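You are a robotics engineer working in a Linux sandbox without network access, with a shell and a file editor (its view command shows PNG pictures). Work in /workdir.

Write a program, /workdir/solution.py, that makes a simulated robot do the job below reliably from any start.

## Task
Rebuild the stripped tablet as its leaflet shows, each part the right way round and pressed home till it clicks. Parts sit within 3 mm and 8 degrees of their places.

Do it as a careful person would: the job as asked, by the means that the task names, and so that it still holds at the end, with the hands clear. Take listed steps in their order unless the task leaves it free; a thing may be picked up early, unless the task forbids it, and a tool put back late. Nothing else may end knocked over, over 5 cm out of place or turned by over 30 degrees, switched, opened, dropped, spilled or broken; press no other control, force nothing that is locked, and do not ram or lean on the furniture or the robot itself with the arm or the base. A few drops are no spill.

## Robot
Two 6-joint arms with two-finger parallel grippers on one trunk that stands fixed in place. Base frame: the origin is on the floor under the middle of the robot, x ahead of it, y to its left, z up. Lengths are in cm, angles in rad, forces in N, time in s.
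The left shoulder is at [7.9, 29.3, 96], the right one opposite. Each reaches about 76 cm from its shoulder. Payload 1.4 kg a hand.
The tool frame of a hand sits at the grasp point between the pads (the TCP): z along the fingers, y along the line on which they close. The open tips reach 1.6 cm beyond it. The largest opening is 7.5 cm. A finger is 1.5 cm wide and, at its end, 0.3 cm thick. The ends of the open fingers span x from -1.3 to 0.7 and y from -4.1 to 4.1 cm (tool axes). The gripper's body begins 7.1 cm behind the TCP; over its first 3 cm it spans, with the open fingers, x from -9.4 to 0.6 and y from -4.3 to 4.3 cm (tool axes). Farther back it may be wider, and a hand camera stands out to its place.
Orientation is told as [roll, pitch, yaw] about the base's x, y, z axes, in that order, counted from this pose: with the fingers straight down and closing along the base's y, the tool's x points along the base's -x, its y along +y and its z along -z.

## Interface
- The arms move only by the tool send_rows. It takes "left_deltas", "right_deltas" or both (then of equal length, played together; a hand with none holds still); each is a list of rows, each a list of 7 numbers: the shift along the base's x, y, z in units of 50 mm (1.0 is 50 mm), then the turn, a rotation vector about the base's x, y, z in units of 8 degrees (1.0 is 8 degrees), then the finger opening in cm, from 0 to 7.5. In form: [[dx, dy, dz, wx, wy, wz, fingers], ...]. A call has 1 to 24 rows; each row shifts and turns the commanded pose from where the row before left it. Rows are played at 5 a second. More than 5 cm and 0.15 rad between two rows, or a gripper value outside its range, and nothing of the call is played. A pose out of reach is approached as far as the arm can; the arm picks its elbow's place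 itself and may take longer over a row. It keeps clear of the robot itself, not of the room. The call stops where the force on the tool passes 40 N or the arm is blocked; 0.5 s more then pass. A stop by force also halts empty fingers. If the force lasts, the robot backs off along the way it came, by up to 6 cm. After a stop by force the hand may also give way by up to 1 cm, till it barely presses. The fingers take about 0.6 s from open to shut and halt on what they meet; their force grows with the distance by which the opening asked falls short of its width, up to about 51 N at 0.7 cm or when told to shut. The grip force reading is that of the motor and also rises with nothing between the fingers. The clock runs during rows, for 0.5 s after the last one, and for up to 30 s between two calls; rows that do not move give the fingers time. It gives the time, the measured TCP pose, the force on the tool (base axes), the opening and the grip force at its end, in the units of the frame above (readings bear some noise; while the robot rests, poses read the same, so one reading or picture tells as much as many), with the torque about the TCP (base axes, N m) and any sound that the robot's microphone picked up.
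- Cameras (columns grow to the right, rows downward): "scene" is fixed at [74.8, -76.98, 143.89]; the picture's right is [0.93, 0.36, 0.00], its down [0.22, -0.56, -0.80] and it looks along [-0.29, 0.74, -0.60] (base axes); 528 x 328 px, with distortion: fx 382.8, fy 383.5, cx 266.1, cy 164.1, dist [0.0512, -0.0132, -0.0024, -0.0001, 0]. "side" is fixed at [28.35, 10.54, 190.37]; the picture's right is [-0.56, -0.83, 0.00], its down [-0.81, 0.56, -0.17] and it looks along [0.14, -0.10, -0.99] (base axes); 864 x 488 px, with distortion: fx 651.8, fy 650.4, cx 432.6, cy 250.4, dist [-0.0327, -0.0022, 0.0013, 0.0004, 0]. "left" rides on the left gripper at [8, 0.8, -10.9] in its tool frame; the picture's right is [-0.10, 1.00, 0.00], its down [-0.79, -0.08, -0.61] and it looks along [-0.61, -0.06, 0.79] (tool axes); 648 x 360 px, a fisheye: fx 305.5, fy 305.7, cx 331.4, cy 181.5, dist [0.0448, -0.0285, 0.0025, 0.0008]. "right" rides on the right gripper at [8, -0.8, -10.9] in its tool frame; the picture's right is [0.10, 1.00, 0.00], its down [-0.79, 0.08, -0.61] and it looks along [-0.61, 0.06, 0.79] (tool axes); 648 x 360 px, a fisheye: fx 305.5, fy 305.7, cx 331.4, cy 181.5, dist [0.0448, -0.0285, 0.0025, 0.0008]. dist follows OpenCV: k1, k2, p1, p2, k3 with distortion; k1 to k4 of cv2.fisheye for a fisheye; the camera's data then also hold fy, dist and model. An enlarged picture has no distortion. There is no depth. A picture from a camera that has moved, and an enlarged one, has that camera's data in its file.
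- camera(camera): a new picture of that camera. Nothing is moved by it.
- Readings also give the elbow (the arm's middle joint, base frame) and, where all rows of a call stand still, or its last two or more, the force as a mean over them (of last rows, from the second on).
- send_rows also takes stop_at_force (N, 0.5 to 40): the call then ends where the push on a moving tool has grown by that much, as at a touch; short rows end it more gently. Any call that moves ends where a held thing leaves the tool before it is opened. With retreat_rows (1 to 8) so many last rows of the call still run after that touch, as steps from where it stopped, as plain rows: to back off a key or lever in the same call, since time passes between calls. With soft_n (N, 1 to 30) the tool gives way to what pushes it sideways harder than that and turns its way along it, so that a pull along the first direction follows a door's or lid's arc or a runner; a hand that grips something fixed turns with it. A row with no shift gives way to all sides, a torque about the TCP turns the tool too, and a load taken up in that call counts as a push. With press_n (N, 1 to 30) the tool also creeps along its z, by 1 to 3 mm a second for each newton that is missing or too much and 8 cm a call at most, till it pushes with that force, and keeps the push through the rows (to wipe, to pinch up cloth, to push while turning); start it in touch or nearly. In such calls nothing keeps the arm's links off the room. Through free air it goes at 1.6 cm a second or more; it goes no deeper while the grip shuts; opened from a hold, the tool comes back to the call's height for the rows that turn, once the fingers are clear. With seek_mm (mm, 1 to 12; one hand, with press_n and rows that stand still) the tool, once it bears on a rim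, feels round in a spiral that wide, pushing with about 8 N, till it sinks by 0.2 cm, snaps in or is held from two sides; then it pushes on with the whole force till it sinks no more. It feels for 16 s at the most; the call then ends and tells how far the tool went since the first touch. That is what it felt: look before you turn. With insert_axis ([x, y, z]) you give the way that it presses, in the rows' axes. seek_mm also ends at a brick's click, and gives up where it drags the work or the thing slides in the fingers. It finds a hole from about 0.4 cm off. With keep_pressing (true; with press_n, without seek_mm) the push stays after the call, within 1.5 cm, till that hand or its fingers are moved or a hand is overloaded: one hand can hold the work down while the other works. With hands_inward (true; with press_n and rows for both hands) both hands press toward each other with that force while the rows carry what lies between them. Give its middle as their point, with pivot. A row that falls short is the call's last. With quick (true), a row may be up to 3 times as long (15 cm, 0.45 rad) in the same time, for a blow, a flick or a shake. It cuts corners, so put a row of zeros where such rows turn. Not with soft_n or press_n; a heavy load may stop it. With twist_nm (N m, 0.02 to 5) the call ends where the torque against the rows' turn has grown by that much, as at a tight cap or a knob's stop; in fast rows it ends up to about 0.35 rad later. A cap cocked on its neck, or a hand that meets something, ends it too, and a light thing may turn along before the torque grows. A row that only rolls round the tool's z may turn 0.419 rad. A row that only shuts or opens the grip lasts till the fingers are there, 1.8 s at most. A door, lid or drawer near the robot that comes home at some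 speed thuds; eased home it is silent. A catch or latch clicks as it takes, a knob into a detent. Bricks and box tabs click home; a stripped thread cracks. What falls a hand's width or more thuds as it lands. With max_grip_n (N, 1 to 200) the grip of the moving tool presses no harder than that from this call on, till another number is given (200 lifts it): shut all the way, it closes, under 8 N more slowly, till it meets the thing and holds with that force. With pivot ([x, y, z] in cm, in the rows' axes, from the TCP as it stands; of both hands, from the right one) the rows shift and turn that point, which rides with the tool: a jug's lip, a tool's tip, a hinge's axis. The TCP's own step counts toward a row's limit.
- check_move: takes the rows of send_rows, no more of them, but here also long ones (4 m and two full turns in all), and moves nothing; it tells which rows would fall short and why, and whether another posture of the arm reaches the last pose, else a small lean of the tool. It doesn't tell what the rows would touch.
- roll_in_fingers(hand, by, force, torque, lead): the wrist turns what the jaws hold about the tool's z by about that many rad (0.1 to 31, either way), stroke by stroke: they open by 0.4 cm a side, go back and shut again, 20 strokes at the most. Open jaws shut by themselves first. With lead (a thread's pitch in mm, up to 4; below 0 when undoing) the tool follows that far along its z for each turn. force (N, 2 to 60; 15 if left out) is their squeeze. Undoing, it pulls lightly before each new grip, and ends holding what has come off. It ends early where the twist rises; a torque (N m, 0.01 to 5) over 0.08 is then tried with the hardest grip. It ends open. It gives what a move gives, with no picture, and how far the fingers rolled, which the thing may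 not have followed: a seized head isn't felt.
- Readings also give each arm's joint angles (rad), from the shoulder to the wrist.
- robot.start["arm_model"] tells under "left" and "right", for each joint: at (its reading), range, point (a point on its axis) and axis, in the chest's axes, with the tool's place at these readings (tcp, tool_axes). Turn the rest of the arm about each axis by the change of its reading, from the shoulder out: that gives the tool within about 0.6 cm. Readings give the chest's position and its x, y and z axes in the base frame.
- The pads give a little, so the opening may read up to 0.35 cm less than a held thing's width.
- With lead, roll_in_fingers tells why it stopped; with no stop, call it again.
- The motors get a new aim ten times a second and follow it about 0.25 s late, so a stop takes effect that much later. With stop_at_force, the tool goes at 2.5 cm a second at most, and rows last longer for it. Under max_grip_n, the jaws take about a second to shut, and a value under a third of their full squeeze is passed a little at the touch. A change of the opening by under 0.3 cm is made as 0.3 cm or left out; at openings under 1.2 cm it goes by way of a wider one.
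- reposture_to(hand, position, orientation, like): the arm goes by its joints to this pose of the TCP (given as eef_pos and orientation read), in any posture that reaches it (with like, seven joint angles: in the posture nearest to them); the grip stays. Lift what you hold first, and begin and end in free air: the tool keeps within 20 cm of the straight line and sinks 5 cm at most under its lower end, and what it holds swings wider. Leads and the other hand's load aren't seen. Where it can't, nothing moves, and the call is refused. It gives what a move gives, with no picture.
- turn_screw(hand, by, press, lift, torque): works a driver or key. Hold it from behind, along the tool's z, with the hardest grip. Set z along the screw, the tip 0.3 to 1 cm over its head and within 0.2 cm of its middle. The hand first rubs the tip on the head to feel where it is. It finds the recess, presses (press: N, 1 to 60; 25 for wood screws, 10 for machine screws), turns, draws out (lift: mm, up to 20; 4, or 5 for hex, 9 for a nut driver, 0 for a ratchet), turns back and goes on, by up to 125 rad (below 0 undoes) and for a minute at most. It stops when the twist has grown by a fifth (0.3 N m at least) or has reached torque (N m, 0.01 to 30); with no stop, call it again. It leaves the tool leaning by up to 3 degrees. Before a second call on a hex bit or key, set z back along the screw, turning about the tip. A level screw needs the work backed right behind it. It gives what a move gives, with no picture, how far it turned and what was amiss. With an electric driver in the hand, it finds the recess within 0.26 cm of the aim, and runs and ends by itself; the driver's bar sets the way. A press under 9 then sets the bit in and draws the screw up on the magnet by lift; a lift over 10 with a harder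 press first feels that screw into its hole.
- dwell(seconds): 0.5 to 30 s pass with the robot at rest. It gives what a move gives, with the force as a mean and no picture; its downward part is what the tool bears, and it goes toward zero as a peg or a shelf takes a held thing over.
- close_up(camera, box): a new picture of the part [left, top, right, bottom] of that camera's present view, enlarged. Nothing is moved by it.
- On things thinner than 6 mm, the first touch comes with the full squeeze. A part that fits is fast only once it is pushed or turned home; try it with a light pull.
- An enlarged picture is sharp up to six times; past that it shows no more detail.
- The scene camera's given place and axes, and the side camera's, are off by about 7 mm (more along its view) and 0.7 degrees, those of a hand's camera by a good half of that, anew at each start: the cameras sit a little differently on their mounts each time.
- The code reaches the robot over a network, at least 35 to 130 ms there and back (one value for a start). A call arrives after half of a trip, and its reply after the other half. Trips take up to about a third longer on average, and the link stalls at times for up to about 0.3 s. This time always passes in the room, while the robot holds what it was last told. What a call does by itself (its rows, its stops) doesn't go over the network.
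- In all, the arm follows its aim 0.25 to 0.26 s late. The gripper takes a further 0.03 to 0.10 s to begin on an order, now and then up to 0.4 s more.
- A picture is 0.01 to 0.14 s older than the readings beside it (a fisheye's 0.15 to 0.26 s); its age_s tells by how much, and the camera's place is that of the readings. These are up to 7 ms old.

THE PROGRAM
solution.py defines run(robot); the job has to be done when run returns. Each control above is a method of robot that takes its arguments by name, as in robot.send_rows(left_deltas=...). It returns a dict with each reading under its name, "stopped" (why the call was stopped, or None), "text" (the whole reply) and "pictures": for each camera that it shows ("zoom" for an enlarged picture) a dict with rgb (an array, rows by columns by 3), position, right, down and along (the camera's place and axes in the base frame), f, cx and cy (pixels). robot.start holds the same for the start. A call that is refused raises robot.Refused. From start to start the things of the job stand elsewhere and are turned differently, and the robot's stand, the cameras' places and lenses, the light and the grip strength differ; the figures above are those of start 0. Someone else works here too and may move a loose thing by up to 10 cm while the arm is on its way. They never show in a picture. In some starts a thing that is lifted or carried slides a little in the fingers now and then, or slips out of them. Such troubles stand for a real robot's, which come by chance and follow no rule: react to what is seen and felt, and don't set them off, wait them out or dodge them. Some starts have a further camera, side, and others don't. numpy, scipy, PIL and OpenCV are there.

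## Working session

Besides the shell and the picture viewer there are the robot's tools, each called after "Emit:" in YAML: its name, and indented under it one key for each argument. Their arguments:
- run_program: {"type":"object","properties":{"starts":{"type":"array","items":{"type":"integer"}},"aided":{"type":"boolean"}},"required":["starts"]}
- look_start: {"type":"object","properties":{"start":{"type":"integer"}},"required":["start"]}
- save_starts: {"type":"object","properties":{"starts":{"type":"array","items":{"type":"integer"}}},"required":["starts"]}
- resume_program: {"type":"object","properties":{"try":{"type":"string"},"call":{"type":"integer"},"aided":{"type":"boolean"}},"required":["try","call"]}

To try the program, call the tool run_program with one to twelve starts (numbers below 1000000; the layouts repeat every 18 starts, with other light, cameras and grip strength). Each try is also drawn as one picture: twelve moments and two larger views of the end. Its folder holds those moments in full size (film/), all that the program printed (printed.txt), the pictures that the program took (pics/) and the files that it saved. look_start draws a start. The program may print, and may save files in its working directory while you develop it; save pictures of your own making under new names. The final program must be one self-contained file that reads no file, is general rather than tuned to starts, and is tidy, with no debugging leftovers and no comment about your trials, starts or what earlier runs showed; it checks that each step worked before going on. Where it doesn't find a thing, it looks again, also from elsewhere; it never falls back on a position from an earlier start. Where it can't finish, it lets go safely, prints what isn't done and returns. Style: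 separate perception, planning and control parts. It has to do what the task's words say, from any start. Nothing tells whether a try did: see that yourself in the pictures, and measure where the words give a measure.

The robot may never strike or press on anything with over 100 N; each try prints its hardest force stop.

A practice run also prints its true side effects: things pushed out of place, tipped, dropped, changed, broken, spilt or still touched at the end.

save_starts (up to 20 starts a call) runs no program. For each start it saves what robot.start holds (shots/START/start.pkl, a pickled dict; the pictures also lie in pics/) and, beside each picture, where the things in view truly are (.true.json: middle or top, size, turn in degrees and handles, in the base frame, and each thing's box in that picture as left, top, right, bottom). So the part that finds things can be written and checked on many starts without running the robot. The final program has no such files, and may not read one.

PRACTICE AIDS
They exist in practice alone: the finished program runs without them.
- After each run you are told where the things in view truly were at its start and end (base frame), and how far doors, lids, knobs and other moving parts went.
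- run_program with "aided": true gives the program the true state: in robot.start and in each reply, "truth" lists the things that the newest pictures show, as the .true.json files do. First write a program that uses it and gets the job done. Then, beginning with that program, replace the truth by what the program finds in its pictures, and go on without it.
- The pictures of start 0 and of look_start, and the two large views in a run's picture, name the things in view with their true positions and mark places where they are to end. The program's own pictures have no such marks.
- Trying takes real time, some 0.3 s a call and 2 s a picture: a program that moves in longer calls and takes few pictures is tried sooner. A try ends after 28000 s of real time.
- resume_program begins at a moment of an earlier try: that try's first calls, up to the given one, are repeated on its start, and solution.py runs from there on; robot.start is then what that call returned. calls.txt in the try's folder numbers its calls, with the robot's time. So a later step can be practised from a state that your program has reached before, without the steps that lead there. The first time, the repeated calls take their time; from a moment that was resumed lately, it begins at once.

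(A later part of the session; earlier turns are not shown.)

View /workdir/v/a.png

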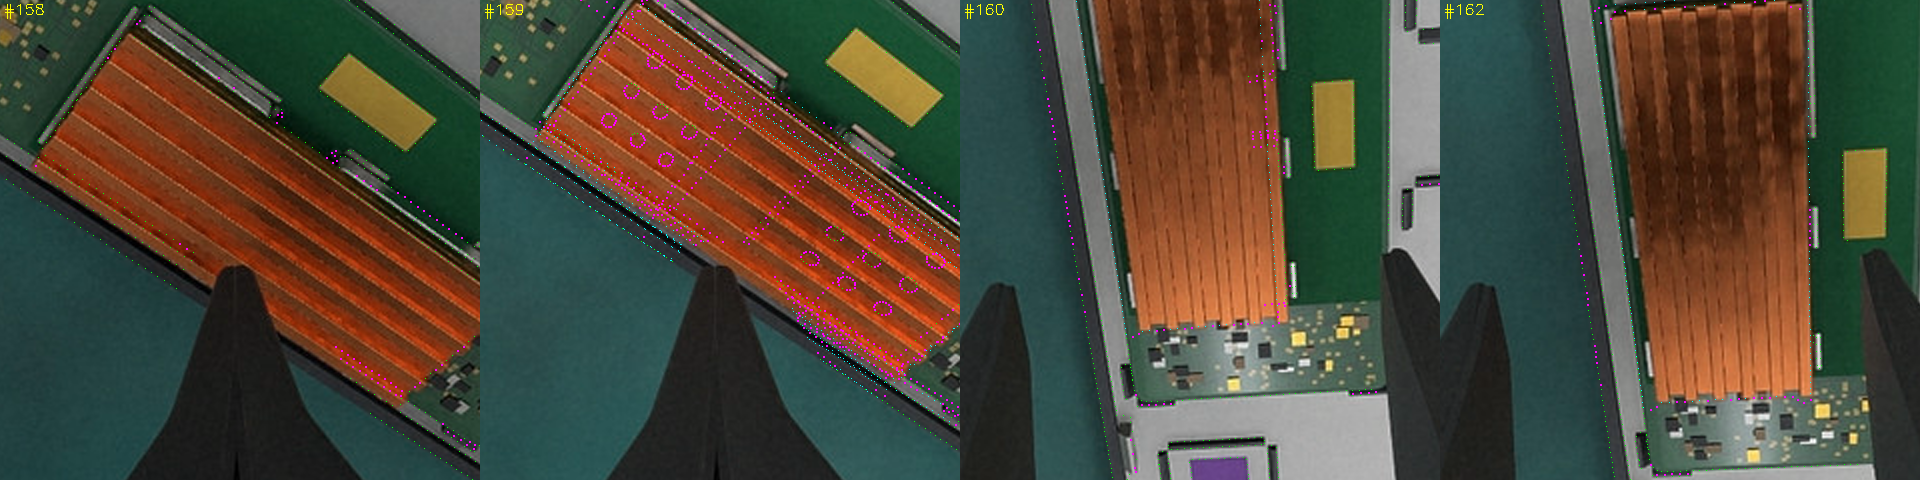

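```bash
cd /workdir && wc -l src/* && cat src/00_head.py src/10_catalogue.py
```

```text
   107 src/00_head.py
   273 src/10_catalogue.py
   424 src/20_vision.py
   184 src/25_scene.py
    82 src/30_kinematics.py
   255 src/35_planner.py
   212 src/40_arm.py
   343 src/50_skills.py
   356 src/60_job.py
  2236 total
"""Rebuild the stripped tablet in the order of its leaflet.

Layout of this file
  geometry    rigid transforms
  catalogue   shape, print and seat of every part, and the order of the leaflet
  perception  pictures, search and edge fitting of the catalogue's models
  planning    arm kinematics, choice of hand and grip
  control     friction-aware arm motion, looking, picking, placing, pressing
  job         the leaflet's steps with their checks and retries

Lengths are in cm, angles in rad, forces in N.
"""
import itertools
from collections import namedtuple

import cv2
import numpy as np
from scipy.linalg import block_diag
from scipy.spatial.transform import Rotation


# ============================================================================
# Geometry
# ============================================================================

def pose(xyz=(0, 0, 0), rot=None):
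    """A 4x4 transform from a position and a rotation matrix."""
    T = np.eye(4)
    T[:3, 3] = xyz
    if rot is not None:
        T[:3, :3] = rot
    return T


def turn(rotvec):
    return cv2.Rodrigues(np.asarray(rotvec, float))[0]


def rotvec(R):
    return Rotation.from_matrix(R[:3, :3]).as_rotvec()


def flat(x, y, z=0.0, yaw=0.0):
    """The pose of a thing that lies level."""
    return pose((x, y, z), turn((0, 0, yaw)))


def inv(T):
    return pose(-T[:3, :3].T @ T[:3, 3], T[:3, :3].T)


def apply(T, points):
    return np.asarray(points, float) @ T[:3, :3].T + T[:3, 3]


def step(xi):
    """A small motion (shift, rotation vector) as a transform."""
    return pose(xi[:3], turn(xi[3:]))


def unstep(T):
    return np.r_[T[:3, 3], rotvec(T)]


def wrap(angle):
    return (angle + np.pi) % (2 * np.pi) - np.pi


def yaw_of(T):
    return np.arctan2(T[1, 0] - T[0, 1], T[0, 0] + T[1, 1])


def tilt_of(T):
    return np.arccos(np.clip(T[2, 2], -1, 1))


def levelled(T, z=None):
    return flat(T[0, 3], T[1, 3], T[2, 3] if z is None else z, yaw_of(T))


def lifted(T, height):
    return flat(0, 0, height) @ T


def at_height(T, camera, z):
    """A pose moved along a camera's line of sight to a height."""
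    eye, ray = camera[:3, 3], T[:3, 3] - camera[:3, 3]
    return pose(eye + ray * (z - eye[2]) / ray[2], T[:3, :3])


def apart(A, B):
    """Distance between two poses as seen from above."""
    return np.linalg.norm(A[:2, 3] - B[:2, 3])


def unit(v):
    return v / np.maximum(np.linalg.norm(v, axis=-1, keepdims=True), 1e-9)


class Setback(Exception):
    """A step did not go as meant; the job takes stock and tries again."""
def TRACE(*args): pass  # DEV
def LOG(*args): pass  # DEV
def MOTION(*args): pass  # DEV
def REPORT(*args): pass  # DEV
def TRUTH(*args): pass  # DEV
def CHECKPOINT(*args): pass  # DEV

# ============================================================================
# Catalogue
# ============================================================================
# A model is a pile of upright prisms in painting order; a print is a prism of
# no height. Its frame lies at the middle of its underside, turned as in the
# leaflet: x to the right, y towards the main board's end, z up.

Block = namedtuple("Block", "outline foot z0 z1 colour shiny")

BLACK, DARK, SILVER, WHITE = (35, 35, 37), (66, 66, 70), (190, 190, 190), (215, 212, 208)
GOLD, ORANGE, RED, YELLOW = (200, 170, 75), (195, 100, 35), (180, 50, 48), (195, 170, 55)
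GREEN, BLUE, PURPLE = (55, 125, 72), (55, 92, 150), (118, 68, 145)
GREY, WALL, MAT, BENCH = (165, 165, 165), (46, 46, 48), (52, 98, 94), (195, 190, 170)

WALL_TOP = 0.125        # height of the guide walls round a seat


def rounded(x, y, w, h, r=0.0):
    """Anticlockwise outline of a rectangle with rounded corners."""
    if r == 0:
        return np.array([(x + w / 2, y + h / 2), (x - w / 2, y + h / 2),
                         (x - w / 2, y - h / 2), (x + w / 2, y - h / 2)])
    rx, ry = min(r, w / 2), min(r, h / 2)
    count = 3 if r < 0.2 else 5 if r < 1.5 else 10
    points = []
    for k, (sx, sy) in enumerate(((1, 1), (-1, 1), (-1, -1), (1, -1))):
        for a in np.linspace(k, k + 1, count) * np.pi / 2:
            points.append((x + sx * (w / 2 - rx) + rx * np.cos(a),
                           y + sy * (h / 2 - ry) + ry * np.sin(a)))
    points = np.array(points)
    return points[np.linalg.norm(points - np.roll(points, 1, 0), axis=1) > 1e-6]


def box(x, y, w, h, z0, z1, colour, r=0.0, shiny=False):
    outline = rounded(x, y, w, h, r)
    return Block(outline, outline, z0, z1, colour, shiny)


def mark(x, y, w, h, z, colour, r=0.0):
    return box(x, y, w, h, z, z, colour, r)


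def fence(x, y, w, h, z0, z1, bevel, colour):
    """The bevelled guide walls round a seat; long sides have only their ends walled."""
    walls, outer = [], 0.095 + bevel
    for side, (length, across, order) in itertools.product((-1, 1), ((w, h, 1), (h, w, -1))):
        for at, run in [(0, length)] if length < 2.4 else [(length / 2 - 0.3, 0.6), (0.3 - length / 2, 0.6)]:
            top, foot = (rounded(*np.add((x, y), (at, side * (across / 2 + outer - thick / 2))[::order]),
                                 *(run, thick)[::order]) for thick in (0.055, 0.055 + bevel))
            walls.append(Block(top, foot, z0, z1, colour, False))
    return walls


class Model:
    """Blocks, with points along their edges for fitting and a relief for keeping clear."""

    CELL = 0.05

    def __init__(self, blocks, level=0.0):
        self.blocks = blocks
        self.level = level      # it is painted over whatever lies lower than this above its underside
        rows = []
        for index, b in enumerate(blocks):
            for lower, (outline, z) in enumerate([(b.outline, b.z1), (b.foot, b.z0)][:1 + (b.z1 > b.z0)]):
                for start, end in zip(outline, np.roll(outline, -1, 0)):
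                    length = np.linalg.norm(end - start)
                    count = max(1, int(length / 0.1))
                    at = start + np.outer((np.arange(count) + 0.5) / count, end - start)
                    rest = (z, *(end - start) / length, 0, index, lower)
                    rows.append(np.c_[at, np.tile(rest, (count, 1))])
        rows = np.vstack(rows)
        self.points, self.tangents = rows[:, :3], rows[:, 3:6]
        self.owner, self.lower = rows[:, 6].astype(int), rows[:, 7] > 0
        self.shiny = np.array([b.shiny for b in blocks])[self.owner]
        self.low, self.high = self.points.min(0), self.points.max(0)
        self.size = self.high - self.low
        self.radius = np.linalg.norm(self.points[:, :2], axis=1).max()
        self.corners = np.c_[rounded(0, 0, *self.size[:2]), np.zeros(4)]
        self.relief = np.full((self.size[1::-1] / self.CELL).astype(int) + 5, -9, np.float32)
        for b in blocks:
            cv2.fillConvexPoly(self.relief, self.cells(b.foot).astype(np.int32), b.z1)

    def cells(self, points):
        return np.round((points[:, :2] - self.low[:2]) / self.CELL).astype(int) + 2

    def height(self, points):
        """The top surface's height over each point; far below where there is none."""
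        column, row = np.clip(self.cells(points), 0, np.array(self.relief.shape[::-1]) - 1).T
        return self.relief[row, column]


def main_board():
    top = 0.28
    return Model([box(0, 0, 9.2, 4.0, 0, 0.23, (50, 103, 62), 0.2),
                  mark(0, 0, 5.8, 3.8, top, (38, 92, 52)),
                  mark(-1.39, 0.53, 1.63, 1.22, top, BLACK), mark(1.8, 0.57, 1.05, 1.15, top, BLACK),
                  mark(0, -1.25, 1.3, 0.55, top, GOLD),
                  *fence(-1.4, 0.6, 2.6, 2.2, top, 0.33, 0.04, SILVER),
                  *fence(1.8, 0.6, 1.8, 2.2, top, 0.33, 0.04, SILVER)])


def socket_board():
    return Model([box(0, 0, 4.4, 1.6, 0, 0.21, BLUE, 0.1), mark(0, 0.43, 1.02, 0.47, 0.22, GOLD),
                  box(0, -0.43, 0.85, 0.66, 0.21, 0.5, SILVER, 0.05, True)])


def shield_can(w):
    holes = [mark(i * w * 0.228, j * 0.5, w * 0.092, 0.2, 0.29, (55, 55, 60), 1.0)
             for i in (-1, 0, 1) for j in (-1, 0, 1)]
    return Model([box(0, 0, w - 0.02, 2.17, 0, 0.25, SILVER, 0.08, True), *holes])


def heat_sink():
    copper = (190, 108, 55)
    outer_fins = [box(0, side * 1.01, 5.54, 0.17, 0.14, 0.3, copper) for side in (-1, 1)]
    return Model([box(0, 0, 5.6, 2.2, 0, 0.14, copper, 0.08), *outer_fins])


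def ribbon():
    top = 0.34
    corners = np.array([(0, 4.3), (-0.42, 3.45), (0.42, 3.45)])
    arrow = Block(corners, corners, top, top, WHITE, False)
    return Model([box(0, -5.0, 1.4, 0.7, 0, top, BLACK), box(0, 5.0, 1.4, 0.7, 0, top, DARK, 0, True),
                  box(0, 0, 1.2, 9.3, top - 0.03, top, (180, 100, 32)), arrow])


def modem():
    return Model([box(0, 0, 2.2, 3.0, 0, 0.15, (45, 78, 135), 0.1),
                  box(0, 0.3, 2.1, 2.3, 0.15, 0.38, (145, 145, 145), 0.08, True),
                  mark(0, 0.29, 1.9, 2.0, 0.41, WHITE), mark(0.02, 0.02, 0.8, 0.88, 0.41, (85, 85, 85))])


def selfie_camera():
    return Model([box(0, 0, 1.1, 1.6, 0, 0.52, PURPLE, 0.1), mark(0, 0.2, 0.34, 0.34, 0.54, WHITE, 1.0),
                  mark(0, -0.58, 0.92, 0.36, 0.54, (175, 100, 65))])


def rear_camera():
    return Model([box(0, 0, 1.4, 1.9, 0, 0.7, BLACK, 0.1), mark(0, -0.72, 1.22, 0.36, 0.7, (185, 110, 68))])


def motor():
    return Model([box(0, 0, 1.3, 1.3, 0, 0.46, RED, 0.65), mark(0, 0, 1.0, 1.0, 0.47, SILVER, 0.5)])


def headphone_socket():
    return Model([box(0, 0, 1.6, 1.0, 0, 0.57, GREEN, 0.1), mark(0.48, 0, 0.42, 0.82, 0.59, (220, 200, 100))])


def antenna():
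    top, copper = 0.54, (175, 135, 65)
    trace = [(-1.15, 0.03, 0.11, 0.6), (-0.86, 0.27, 0.68, 0.11), (-0.56, 0, 0.11, 0.64),
             (-0.29, -0.27, 0.64, 0.11), (-0.02, 0, 0.11, 0.64), (0.26, 0.27, 0.66, 0.11)]
    return Model([box(0, 0, 2.8, 1.0, 0, top, (205, 200, 190), 0.1), mark(0.98, 0, 0.52, 0.52, top, RED, 0.26),
                  *[mark(*t, top, copper) for t in trace]])


def speaker():
    top = 0.73
    slots = [mark(0, 0.19 + 0.232 * k, 1.1, 0.11, top, BLACK) for k in range(6)]
    return Model([box(0, 0, 2.0, 3.6, 0, 0.7, (45, 45, 45), 0.15), mark(0, 0.75, 1.55, 1.65, top, SILVER, 0.3),
                  *slots, mark(-0.36, -1.39, 0.37, 0.36, top, GOLD), mark(0.36, -1.39, 0.37, 0.36, top, GOLD)])


def battery():
    top = 0.64
    return Model([box(0, 0, 5.6, 8.4, 0, top, (185, 183, 182), 0.15, True),
                  mark(0, 3.94, 5.42, 0.33, top, YELLOW), mark(0, -3.94, 5.42, 0.33, top, YELLOW),
                  mark(0, 3.95, 1.6, 0.5, top, RED), mark(1.52, 2.62, 1.31, 1.31, top, (115, 113, 112))])


def cover():
    top = 0.88
    feet = [mark(sx * 10.78, sy * 6.8, 2.0, 2.0, 0.99, ORANGE, 0.7) for sx, sy in ((-1, -1), (1, -1), (1, 1))]
    posts = [box(0, sy * 2.62, 2.0, 0.8, 1.05, 2.38, ORANGE, 0.1) for sy in (-1, 1)]
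    return Model([box(0, 0, 24, 16, 0, top, DARK, 1.2), *feet, mark(-11.13, 7.1, 1.2, 1.2, 0.99, ORANGE, 0.4),
                  mark(-9.2, 5.71, 1.7, 1.72, 1.02, SILVER, 0.85), mark(-9.2, 5.71, 1.3, 1.3, 1.04, BLACK, 0.65),
                  mark(0, 0, 6.86, 6.86, 0.99, (40, 40, 43), 3.42), *posts,
                  box(0, 0, 2.36, 6.18, 2.38, 3.11, ORANGE, 0.2)], top)


MODELS = {
    "main board": main_board(), "socket board": socket_board(),
    "large can": shield_can(2.6), "small can": shield_can(1.8),
    "heat sink": heat_sink(), "ribbon": ribbon(), "modem": modem(),
    "selfie camera": selfie_camera(), "rear camera": rear_camera(),
    "motor": motor(), "headphone socket": headphone_socket(),
    "antenna": antenna(), "speaker": speaker(), "battery": battery(), "cover": cover(),
}

# Parts that look the same after this much of a turn.
SYMMETRY = {"large can": np.pi, "small can": np.pi, "heat sink": np.pi, "motor": 0.01}

# How a part is handled: the height of the fingertips above its underside,
# the size of what they close on, and where it is pressed home.
Handling = namedtuple("Handling", "tips size spots", defaults=(None, ((0, 0),)))
HANDLING = {
    "main board": Handling(-0.12), "socket board": Handling(-0.12, spots=((0, -0.4),)),
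    "large can": Handling(-0.12), "small can": Handling(-0.12), "heat sink": Handling(-0.12),
    "ribbon": Handling(0.0, spots=((0, 0), (0, 5.0), (0, -5.0))),
    "modem": Handling(-0.06), "selfie camera": Handling(0.14), "rear camera": Handling(0.25),
    "motor": Handling(0.1), "headphone socket": Handling(0.17), "antenna": Handling(0.15),
    "speaker": Handling(0.25), "battery": Handling(0.24),
    "cover": Handling(1.9, (2.36, 6.18), ((0, 0), (-8, -3), (8, 3))),
}

# The leaflet's steps in order: the kind of part, the middle of its underside
# in the shell (whose frame lies on its floor), and the colour that marks it.
# Those of ON_MAIN_BOARD follow that board's play in its own seat.
Seat = namedtuple("Seat", "kind at colour")
SEATS = [
    Seat("main board", (0, 5.4, 0), GREEN), Seat("socket board", (0, -6.6, 0), BLUE),
    Seat("large can", (-1.4, 6.0, 0.23), None), Seat("small can", (1.8, 6.0, 0.23), None),
    Seat("heat sink", (0, 6.0, 0.55), None),
    Seat("ribbon", (0, -1.05, 0.27), None),
    Seat("modem", (-9.4, 1.4, 0), WHITE), Seat("selfie camera", (-6.4, 6.2, 0), PURPLE),
    Seat("rear camera", (-9.2, 5.6, 0), BLACK),
    Seat("motor", (8.4, -1.0, 0), RED), Seat("headphone socket", (10.6, 0.2, 0), GREEN),
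    Seat("antenna", (7.4, 6.6, 0), (205, 190, 145)), Seat("antenna", (9.6, 3.6, 0), (205, 190, 145)),
    Seat("speaker", (-9.2, -5.0, 0), BLACK), Seat("speaker", (9.2, -5.0, 0), BLACK),
    Seat("battery", (-4.0, -1.2, 0), YELLOW), Seat("battery", (4.0, -1.2, 0), YELLOW),
    Seat("cover", (0, 0, 0.13), None),
]
ON_MAIN_BOARD = "large can", "small can", "heat sink"

PROUD = 0.11            # a part stands this far above its seat till it clicks
MAT_TOP = 74.2          # height of the work mat
MAT_THICKNESS = 0.2
MAT_MIDDLE, MAT_HALF = (0, 1), (44, 19)     # the mat's extent round the place where the shell is laid out
SHELL_FLOOR = 0.35      # the shell's floor above the mat
TRAY_FLOOR = 0.45       # a tray's floor above the mat
PEDESTAL = 0.72         # a part on its pedestal above the tray's floor


def shell():
    blocks = [box(0, 0, 24, 16, -SHELL_FLOOR, 0.13, WALL, 1.2), mark(0, 0, 23.56, 15.56, 0.02, GREY, 1.0)]
    for seat in SEATS:
        if seat.colour:
            (x, y, _), (w, h, _) = seat.at, MODELS[seat.kind].size
            blocks += [mark(x, y, 0.6 * w, 0.6 * h, 0, seat.colour), *fence(x, y, w, h, 0, WALL_TOP, 0.095, WALL)]
    for side in (-1, 1):        # the clips for the cover
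        blocks += [box(side * 11.68, y, 0.2, 1.0, 0, 0.32, WALL) for y in (-2.18, 5.82)]
        blocks += [box(side * 5.54, y, 1.0, 0.2, 0, 0.32, WALL) for y in (-7.7, 7.67)]
    return Model(blocks, -9)


def tray(rows):
    """A tray's model and its pedestals as (kind, x, y); parts lie 3 cm apart in centred rows."""
    sizes = [np.array([MODELS[kind].size[:2] for kind in row]) for row in rows]
    widths = [s[:, 0].sum() + 3 * (len(s) - 1) for s in sizes]
    depth = sum(s[:, 1].max() + 3 for s in sizes) - 3
    blocks, places = [box(0, 0, max(widths) + 1.6, depth + 1.6, -0.33, 0, GREY, 0.5)], []
    y = -depth / 2
    for row, size, width in zip(rows, sizes, widths):
        x, middle = -width / 2, y + size[:, 1].max() / 2
        for kind, (w, h) in zip(row, size):
            places.append((kind, x + w / 2, middle))
            foot = max(w - 1, 0.7 * w), max(h - 1, 0.7 * h)
            blocks.append(box(x + w / 2, middle, *foot, 0, PEDESTAL - 0.05, (58, 98, 138)))
            x += w + 3
        y += size[:, 1].max() + 3
    return Model(blocks, -9), places


MODELS["shell"] = shell()
TRAYS = {}
MODELS["large tray"], TRAYS["large tray"] = tray([
    ["large can", "small can", "heat sink", "modem"], ["main board", "socket board", "motor"],
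    ["battery", "battery", "ribbon"]])
MODELS["small tray"], TRAYS["small tray"] = tray([
    ["rear camera", "selfie camera", "headphone socket", "antenna"], ["speaker", "speaker", "antenna"]])
```

```bash
cd /workdir && cat src/20_vision.py
```

```text
# ============================================================================
# Perception
# ============================================================================
# Bodies are (model, pose) pairs. Everything here works in the camera's frame
# unless a camera pose is passed along.

class Picture:
    """A picture with its lens. `hidden` marks pixels that the fingers cover."""

    def __init__(self, data):
        self.rgb = np.asarray(data["rgb"]).astype(np.float32)
        self.shape = self.rgb.shape[:2]
        self.f = np.array([data["f"], data.get("fy", data["f"])], float)
        self.c = np.array([data["cx"], data["cy"]], float)
        self.lens = data.get("model")
        self.dist = np.array(data["dist"], float) if self.lens else None
        axes = np.c_[data["right"], data["down"], data["along"]]
        self.told = pose(data["position"], Rotation.from_matrix(axes).as_matrix())
        self.hidden = np.zeros(self.shape, bool)
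        self._levels = {}

    def project(self, points):
        points = np.asarray(points, float)
        xy = points[..., :2] / np.maximum(points[..., 2:], 0.5)
        r2 = (xy ** 2).sum(-1, keepdims=True)
        if self.lens == "fisheye":
            r = np.sqrt(r2) + 1e-9
            a = np.arctan(r)
            xy = xy * a * np.polyval(np.r_[self.dist[3::-1], 1], np.minimum(a, 1.25) ** 2) / r
        elif self.lens:
            k1, k2, p1, p2, k3 = self.dist
            r2, x, y = np.minimum(r2, 1.5), xy[..., :1], xy[..., 1:]
            xy = xy * np.polyval([k3, k2, k1, 1], r2) + np.concatenate(
                [2 * p1 * x * y + p2 * (r2 + 2 * x * x), p1 * (r2 + 2 * y * y) + 2 * p2 * x * y], -1)
        return xy * self.f + self.c

    def shows(self, uv, margin=0):
        """Which pixels lie in the picture and clear of the fingers."""
        h, w = self.shape
        u, v = uv[..., 0], uv[..., 1]
        inside = (u >= margin) & (v >= margin) & (u < w - 1 - margin) & (v < h - 1 - margin)
        return inside & ~self.hidden[np.clip(v, 0, h - 1).astype(int), np.clip(u, 0, w - 1).astype(int)]

    def blurred(self, scale):
        if scale not in self._levels:
            self._levels[scale] = cv2.GaussianBlur(self.rgb, (0, 0), 0.8 * scale)
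        return self._levels[scale]


def sample(image, uv, interpolation=cv2.INTER_LINEAR):
    """The image's values at an array of pixel places."""
    grid = uv.reshape(len(uv), -1, 2).astype(np.float32)
    out = cv2.remap(image, grid, None, interpolation, borderMode=cv2.BORDER_REPLICATE)
    return out.reshape(uv.shape[:-1] + image.shape[2:])


def render(bodies, project, shape, background=MAT):
    """Paint bodies from the lowest up. Returns colours and, per pixel, the
    number of the face that shows: 2 * block for a top, one more for a side."""
    colours = np.empty(shape + (3,), np.float32)
    colours[:] = background
    faces = np.full(shape, -1, np.float32)
    firsts = np.cumsum([0] + [len(model.blocks) for model, _ in bodies])

    def paint(uv, colour, face):
        outline = np.round(np.clip(uv, -4000, 4000) * 16).astype(np.int32)
        cv2.fillConvexPoly(colours, outline, colour, shift=4)
        cv2.fillConvexPoly(faces, outline, float(face), shift=4)

    up = min(bodies, key=lambda body: body[0].level)[1][:3, 2]
    for k in np.argsort([up @ T[:3, 3] + model.level for model, T in bodies], kind="stable"):
        model, T = bodies[k]
        for index, b in enumerate(model.blocks, firsts[k]):
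            n = len(b.outline)
            points = apply(T, np.c_[np.r_[b.outline, b.foot], np.repeat([b.z1, b.z0], n)])
            if points[:, 2].max() < 1:
                continue
            uv = project(points)
            if (uv.max(0) < 0).any() or (uv.min(0) > shape[::-1]).any():
                continue
            if b.z1 > b.z0:
                hull = cv2.convexHull(uv.astype(np.float32))[:, 0]
                paint(hull, tuple(0.55 * v for v in b.colour), 2 * index + 1)
            paint(uv[:n], b.colour, 2 * index)
    return colours, faces


Edges = namedtuple("Edges", "points normals places strength body")
Fit = namedtuple("Fit", "pose score count covariance shares")


def find_edges(picture, group, context, scale, reach):
    """Where the picture shows the edges that the group's bodies should make.

    For each visible edge point, up to three places along its normal (as
    normal . pixel) at which the colour changes in the expected way."""
    shape = tuple(int(np.ceil(n / scale)) for n in picture.shape)
    colours, faces = render(group + context, lambda p: picture.project(p) / scale, shape)
    parts, first = [], 0
    for k, (model, T) in enumerate(group):
        per_point = 0.1 * picture.f[0] / max(np.linalg.norm(T[:3, 3]), 8.0)
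        every = slice(None, None, max(1, int(round(3.5 * scale / per_point))))
        parts.append(np.c_[apply(T, model.points[every]), model.tangents[every] @ T[:3, :3].T,
                           2 * (first + model.owner[every]) + model.lower[every], model.shiny[every],
                           np.full(len(model.points[every]), k)])
        first += len(model.blocks)
    rows = np.vstack(parts)
    uv = picture.project(rows[:, :3])
    keep = (rows[:, 2] > 2) & picture.shows(uv, 2 * scale)
    rows, uv = rows[keep], uv[keep]
    if len(rows) < 4:
        return None
    along = unit(picture.project(rows[:, :3] + 0.01 * rows[:, 3:6]) - uv)
    normals = np.c_[-along[:, 1], along[:, 0]]
    probe = uv[:, None] / scale + normals[:, None] * np.array([-1.2, 1.9])[:, None]
    face, colour = sample(faces, probe, cv2.INTER_NEAREST), sample(colours, probe, cv2.INTER_NEAREST)
    change = colour[:, 1] - colour[:, 0]
    contrast = np.linalg.norm(change, axis=1)
    any_sign = (face[:, 1] < 0) | (rows[:, 7] > 0)
    own = (face[:, 0] == rows[:, 6]) | (face[:, 0] == rows[:, 6] + 1) & (rows[:, 6] % 2 == 0)
    keep = own & (face[:, 1] != face[:, 0]) & (any_sign | (contrast > 38))
    keep &= picture.shows(uv + 3 * scale * normals) & picture.shows(uv - 3 * scale * normals)
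    if keep.sum() < 4:
        return None
    rows, uv, along, normals, change, any_sign = (a[keep] for a in (rows, uv, along, normals, change, any_sign))

    offsets = np.arange(-reach - 2, reach + 3) * scale
    grid = (uv[:, None, None] + normals[:, None, None] * offsets[:, None, None]
            + along[:, None, None] * (np.array([-1.3, 0, 1.3]) * scale)[:, None])
    profile = sample(picture.blurred(scale), grid).mean(2)
    slope = profile[:, 2:] - profile[:, :-2]
    size = np.linalg.norm(slope, axis=2)
    agree = (slope * unit(change)[:, None]).sum(2)
    response = np.where(any_sign[:, None], size, np.maximum(agree, 0))
    left, mid, right = response[:, :-2], response[:, 1:-1], response[:, 2:]
    peak = (mid > left) & (mid >= right) & (mid > 9) & (mid > 0.55 * size[:, 1:-1])
    peak &= mid > 0.25 * mid.max(1, keepdims=True)
    shift = 0.5 * (left - right) / np.minimum(left - 2 * mid + right, -1e-6)
    best = np.argsort(-mid * peak, axis=1)[:, :3]
    places = np.take_along_axis(offsets[2:-2] + shift * scale, best, 1) + (uv * normals).sum(1)[:, None]
    strength = np.take_along_axis(np.minimum(mid / 30, 1) * peak, best, 1)
    return Edges(rows[:, :3], normals, places, strength, rows[:, 8].astype(int))


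def fit(picture, group, pivot, sigma, context=(), slack=0.3, start=None):
    """Move a rigid group of bodies till its edges lie on the picture's.

    The group's poses are given relative to the frame `pivot`, whose expected
    pose in the camera's frame is known to `sigma` (three shifts and three
    turns in that frame). `slack` is how far off the first guess may look, in
    cm. The result holds the fitted pivot, the share of edges that matched (in
    all and per body), their number and the remaining uncertainty."""
    T = pivot if start is None else start
    prior = np.diag(1 / np.square(sigma))
    pixels = slack * picture.f[0] / np.linalg.norm((T @ group[0][1])[:3, 3])
    scales = [s for s in (8, 4, 2) if pixels > 3 * s]
    stages = [(s, 7, 4.0) for s in scales] + [(1, 7, 3.0), (1, 4, 1.2)]
    for scale, reach, width in stages:
        edges = find_edges(picture, [(m, T @ P) for m, P in group], list(context), scale, reach)
        if edges is None:
            return Fit(T, 0.0, 0, np.diag(np.square(sigma)), np.zeros(len(group)))
        local = apply(inv(T), edges.points)
        for tolerance in np.geomspace(width, 0.9, 6) * scale:
            points = apply(T, local)
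            uv = picture.project(points)
            gaps = edges.places - (uv * edges.normals).sum(1)[:, None]
            weights = edges.strength / (1 + (gaps / tolerance) ** 2) ** 2
            choice = weights.argmax(1)[:, None]
            gap, weight = np.take_along_axis(gaps, choice, 1)[:, 0], np.take_along_axis(weights, choice, 1)[:, 0]
            pull = np.stack([((picture.project(points + 0.01 * axis) - uv) * edges.normals).sum(1) / 0.01
                             for axis in T[:3, :3].T], 1)
            J = np.c_[pull, np.cross(local, pull)]
            weight = weight / (1.5 * scale) ** 2
            information = J.T @ (J * weight[:, None]) + prior
            T = T @ step(np.linalg.solve(information, J.T @ (weight * gap) - prior @ unstep(inv(pivot) @ T)))
    hit = ((np.abs(gaps) < 1.5) & (edges.strength > 0)).any(1)
    shares = np.array([hit[edges.body == k].mean() if (edges.body == k).sum() > 5 else np.nan
                       for k in range(len(group))])
    return Fit(T, hit.mean(), int(hit.sum()), np.linalg.inv(information), shares)


def edge_field(rgb, floor):
    """Colour gradients of about unit length, with hue weighed above brightness."""
    log = np.log(cv2.GaussianBlur(rgb, (0, 0), 1.0) + 25)
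    channels = cv2.transform(log, np.array([[0.33, 0.34, 0.33], [1.4, -1.4, 0], [0.6, 0.6, -1.2]]))
    gx, gy = (cv2.Sobel(channels, cv2.CV_32F, dx, 1 - dx, scale=1 / 8) for dx in (1, 0))
    size = np.sqrt((gx ** 2 + gy ** 2).sum(2, keepdims=True) + floor ** 2)
    return gx / size, gy / size


def unsigned(gx, gy):
    """An edge field's directions with their angles doubled, so that either contrast counts alike."""
    return np.dstack([(gx ** 2 - gy ** 2).sum(2), 2 * (gx * gy).sum(2)])


def search(picture, camera, group, centre, reach, yaws, density, count=3, on_mat=True, ignore=False):
    """Likely poses of a level group within `reach` of `centre` (its frame's place in the
    base frame), best first, as (score, pose). `ignore` marks pixels that don't count."""
    radius = max(model.radius + np.linalg.norm(P[:2, 3]) for model, P in group) + 3 / density
    model, P = group[0]
    plane = centre[2] + P[2, 3] + model.blocks[0].z1
    eye, view = camera[:3, 3], inv(camera)
    half, span = int(radius * density) + 1, int(reach * density) + 1
    axis = np.arange(-half - span, half + span + 1) / density
    ground = np.stack(np.broadcast_arrays(centre[0] + axis[:, None], centre[1] + axis, plane), -1)
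    points = apply(view, ground)
    uv = picture.project(points)
    seen = picture.shows(uv) & (points[..., 2] > 2)
    if not seen.any():
        return []
    shrink = picture.f[0] / np.median(np.linalg.norm(points[seen], axis=1)) / density
    top = sample(picture.blurred(max(1, int(0.5 * shrink))), uv)
    seen = cv2.erode(seen.astype(np.float32), np.ones((5, 5)))
    seen *= 1 - 0.8 * sample(np.zeros(picture.shape, np.float32) + ignore, uv)
    field = edge_field(top, 0.025)
    field = [g * seen[..., None] for g in (*field, unsigned(*field))]

    def onto_plane(points):
        rays = points @ camera[:3, :3].T
        spot = eye[:2] + rays[:, :2] * (plane - eye[2]) / np.minimum(rays[:, 2:], -0.1)
        return ((spot - centre[:2]) * density + half)[:, ::-1] * 2 + 0.5

    found, size = [], 2 * half + 1
    for yaw in yaws:
        T = view @ flat(*centre, yaw)
        colours, faces = render([(m, T @ P) for m, P in group], onto_plane, (2 * size, 2 * size))
        template = edge_field(cv2.resize(colours, (size, size), interpolation=cv2.INTER_AREA), 0.04)
        if not on_mat:      # on unknown ground the outline may have any contrast
            inside = cv2.resize((faces >= 0).astype(np.float32), (size, size), interpolation=cv2.INTER_AREA)
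            outline = unsigned(*edge_field(np.dstack([60 + 120 * inside] * 3), 0.08))
            template = [g * cv2.erode(inside, np.ones((5, 5)))[..., None] for g in template] + [outline]
        energy = sum((g ** 2).sum(2) for g in template)
        match = sum(cv2.matchTemplate(a, b, cv2.TM_CCORR) for a, b in zip(field, template))
        match /= cv2.matchTemplate(seen, energy, cv2.TM_CCORR) + 0.25 * energy.sum()
        for _ in range(min(count, 4)):
            i, j = np.unravel_index(match.argmax(), match.shape)
            found.append((1.25 * match[i, j], flat(centre[0] + (i - span) / density,
                                                   centre[1] + (j - span) / density, centre[2], yaw)))
            cv2.circle(match, (int(j), int(i)), int(0.4 * half) + 1, -1.0, -1)
    found.sort(key=lambda item: -item[0])
    distinct = []
    for score, T in found:
        if all(apart(T, U) > 0.4 * radius or abs(wrap(yaw_of(T) - yaw_of(U))) > 0.6 for _, U in distinct):
            distinct.append((score, T))
        if len(distinct) == count:
            break
    return distinct


def outlines(picture, bodies):
    """The pixels on and next to the edges of some bodies."""
    faces, kernel = render(bodies, picture.project, picture.shape)[1], np.ones((7, 7))
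    return cv2.dilate(faces, kernel) != cv2.erode(faces, kernel)


def likeness(picture, model, T):
    """How well the colours on a body's top match the picture's, from 0 to 1."""
    _, faces = render([(model, T)], picture.project, picture.shape)
    faces[picture.hidden] = -1
    ratios, areas = [], []
    for colour in sorted({b.colour for b in model.blocks}):
        tops = [2 * k for k, b in enumerate(model.blocks) if b.colour == colour]
        pixels = picture.rgb[np.isin(faces, tops)]
        if len(pixels) >= 12:
            ratios.append(np.log((np.median(pixels, 0) + 30) / np.add(colour, 30)))
            areas.append(len(pixels))
    if not ratios:
        return 0.0
    ratios, weights = np.array(ratios), np.power(areas, 0.25)
    light = ratios.mean(1)
    tint = np.linalg.norm(ratios - light[:, None], axis=1)
    light -= np.clip(np.average(light, weights=weights), -0.35, 0.35)
    return float(np.exp(-np.average((tint / 0.3) ** 2 + (light / 0.5) ** 2, weights=weights)))


# The hand's frame has the tool's axes and lies midway between the fingertips,
# at the corner that faces the camera. FINGER holds one finger's corners in it.
HAND = pose((0.5, 0, 1.6))
FINGER_END = 0.95       # width of a finger's flat end
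FINGER_ROUNDING = 0.11  # how far that end lies beyond the outline that the camera sees
FINGER = np.array([(x, y, z) for z, near, far, thick in ((0.05, 0.06, -1.0, 0.33), (-8.7, 0.3, -9.9, 2.5))
                   for x in (near, far) for y in (-0.04, thick)])
PALM = np.array(list(itertools.product((0.3, -10.0), (-6.5, 6.5), (-8.5, -12.0))))


def hide_hand(picture, mount, width):
    """Mark what the fingers and the palm cover, for a camera at `mount` in the hand."""
    mask = np.zeros(picture.shape, np.uint8)
    for corners in ((FINGER + (0, width / 2, 0)) * (1, side, 1) for side in (-1, 1)):
        paint_hull(mask, picture, apply(inv(mount), corners))
    paint_hull(mask, picture, apply(inv(mount), PALM))
    picture.hidden = cv2.dilate(mask, np.ones((5, 5))) > 0


def paint_hull(mask, picture, corners):
    share = np.linspace(0, 1, 5)[:, None, None, None]
    points = (share * corners[:, None] + (1 - share) * corners).reshape(-1, 3)
    uv = np.clip(picture.project(points), -3000, 3000).astype(np.int32)
    cv2.fillConvexPoly(mask, cv2.convexHull(uv), 1)


def find_fingertips(pictures, mount, width):
    """The camera's true place in the hand, from pictures of the open fingers over
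    different ground: only the fingers are dark in all of them. None if they don't show."""
    picture = pictures[0]
    bright = cv2.GaussianBlur(np.max([p.rgb[..., 1] for p in pictures], 0), (0, 0), 0.7)
    rays = []
    for side in (-1, 1):
        tip = picture.project(apply(inv(mount), (0, side * width / 2, 0)))
        for reach, up in ((90, 1), (40, 4)):
            corner = tip.round().astype(int) - reach
            patch = cv2.getRectSubPix(bright, (2 * reach + 1,) * 2, (corner + reach).tolist())
            patch = cv2.resize(patch, None, fx=up, fy=up, interpolation=cv2.INTER_CUBIC)
            low, high = np.percentile(patch, (2, 60))
            _, labels = cv2.connectedComponents((patch < (low + high) / 2).astype(np.uint8))
            if high < 1.5 * low or not labels[-1].any():
                return None
            finger = labels == np.bincount(labels[-1][labels[-1] > 0]).argmax()
            top = np.flatnonzero(finger.any(1))[0]
            rows = np.arange(top + 7 * up, top + 21 * up)
            if top == 0 or rows[-1] >= len(finger):
                return None
            inner = [np.flatnonzero(finger[row])[0 if side > 0 else -1] - 0.5 * side for row in rows]
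            tip = np.array([np.polyval(np.polyfit(rows, inner, 1), top) + 0.5, top]) / up - 0.5 + corner
        rays.append(mount[:3, :3] @ np.r_[(tip - picture.c) / picture.f, 1])
    depths = np.linalg.lstsq(np.c_[-rays[0], rays[1]], (0, width, 0), rcond=None)[0]
    place = -(depths[0] * rays[0] + depths[1] * rays[1]) / 2 - (0, 0, FINGER_ROUNDING)
    skew = np.linalg.norm(depths[1] * rays[1] - depths[0] * rays[0] - (0, width, 0))
    return pose(place, mount[:3, :3]) if np.linalg.norm(place - mount[:3, 3]) < 2.5 and skew < 0.15 else None


class Anchor:
    """The frame of something that mostly stays put: a first guess of its pose, and
    how far off that may be, which grows whenever the thing may have been pushed."""

    SIGMA = np.array((1.5, 1.5, 0.1, 0.001, 0.001, 0.05))

    def __init__(self, guess):
        self.pose, self.variance = guess, 1.0

    def jolt(self, distance):
        self.variance += (distance / self.SIGMA[0]) ** 2


class Belief:
    """How far a hand truly lies from where its motors read it.

    A Gaussian process over the sightings of anchors: steady offsets of the joints,
    the hand and the base, a part that changes with posture, a part that drifts
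    from look to look, and the error of each anchor's own guess."""

    JOINT, HAND, BASE = (0.01, 0.01, 0.015, 0.02, 0.02, 0.04), (0.4,) * 3 + (0.04,) * 3, (0.3,) * 3 + (0.005,) * 3
    POSTURE, DRIFT = np.repeat([0.3, 0.008], 3), np.repeat([0.08, 0.004], 3)
    MEMORY = 60

    def __init__(self, chain):
        self.chain, self.sightings, self.looks = chain, [], 0

    def _describe(self, q, anchor):
        hand = self.chain.forward(q) @ HAND
        steady = np.hstack([self.chain.jacobian(q) * self.JOINT,
                            np.kron(np.eye(2), hand[:3, :3]) * self.HAND, np.diag(self.BASE)])
        own = np.eye(6)
        own[:3, 3:] = np.cross(np.eye(3), hand[:3, 3] - anchor.pose[:3, 3]).T
        return q, self.looks, anchor, anchor.variance, steady, own * anchor.SIGMA

    def _kernel(self, these, those):
        q, t, anchor, variance, steady, own = zip(*these)
        q2, t2, anchor2, variance2, steady2, own2 = zip(*those)
        distance = np.linalg.norm(np.array(q)[:, None] - np.array(q2), axis=2)
        later = np.abs(np.subtract.outer(t, t2))
        same = np.array([[a is b for b in anchor2] for a in anchor]) * np.minimum.outer(variance, variance2)
        return (np.vstack(steady) @ np.vstack(steady2).T
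                + np.kron(same, np.ones((6, 6))) * (np.vstack(own) @ np.vstack(own2).T)
                + np.kron(np.exp(-distance ** 2 / 0.5), np.diag(self.POSTURE ** 2))
                + np.kron(np.exp(-later / 3 - distance / 0.4), np.diag(self.DRIFT ** 2)))

    def note(self, q, anchor, hand, covariance):
        """At the joint angles q the hand was seen at `hand`, taking the anchor's guess as true."""
        self.looks += 1
        read = self.chain.forward(q) @ HAND
        error = np.r_[hand[:3, 3] - read[:3, 3], rotvec(hand[:3, :3] @ read[:3, :3].T)]
        if len(self.sightings) >= self.MEMORY:
            angles = np.array([s[0][0] for s in self.sightings])
            gaps = np.linalg.norm(angles[:, None] - angles, axis=2) + np.tril(np.full((len(angles),) * 2, 9.0))
            del self.sightings[gaps[:-10].min(1).argmin()]
        self.sightings.append((self._describe(q, anchor), error, covariance))
        inputs, errors, noises = zip(*self.sightings)
        self.precision = np.linalg.inv(self._kernel(inputs, inputs) + block_diag(*noises))
        self.weights = self.precision @ np.concatenate(errors)

    def knows(self, anchor):
        return any(inputs[2] is anchor for inputs, _, _ in self.sightings)

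    def error(self, q, anchor):
        if not self.sightings:
            return np.zeros(6)
        return self._kernel([self._describe(q, anchor)], [s[0] for s in self.sightings]) @ self.weights

    def doubt(self, q, anchor):
        """The standard deviation that is left in the error."""
        this = [self._describe(q, anchor)]
        covariance = self._kernel(this, this)
        if self.sightings:
            cross = self._kernel(this, [s[0] for s in self.sightings])
            covariance -= cross @ self.precision @ cross.T
        return np.sqrt(np.abs(np.diag(covariance)) + self.DRIFT ** 2)

    def hand(self, q, anchor):
        error, read = self.error(q, anchor), self.chain.forward(q) @ HAND
        return pose(read[:3, 3] + error[:3], turn(error[3:]) @ read[:3, :3])

    def tool(self, hand, anchor, rounds=3, q=None):
        """The tool pose that the motors read when the hand is at a pose, or that they
        would read if the error stayed as it is at the angles q."""
        tool = hand @ inv(HAND)
        for _ in range(rounds if q is None else 1):
            error = self.error(self.chain.inverse(tool)[0] if q is None else q, anchor)
            tool = pose(hand[:3, 3] - error[:3], turn(-error[3:]) @ hand[:3, :3]) @ inv(HAND)
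        return tool

    def joints(self, hand, anchor):
        return self.chain.solve(self.tool(hand, anchor))
```

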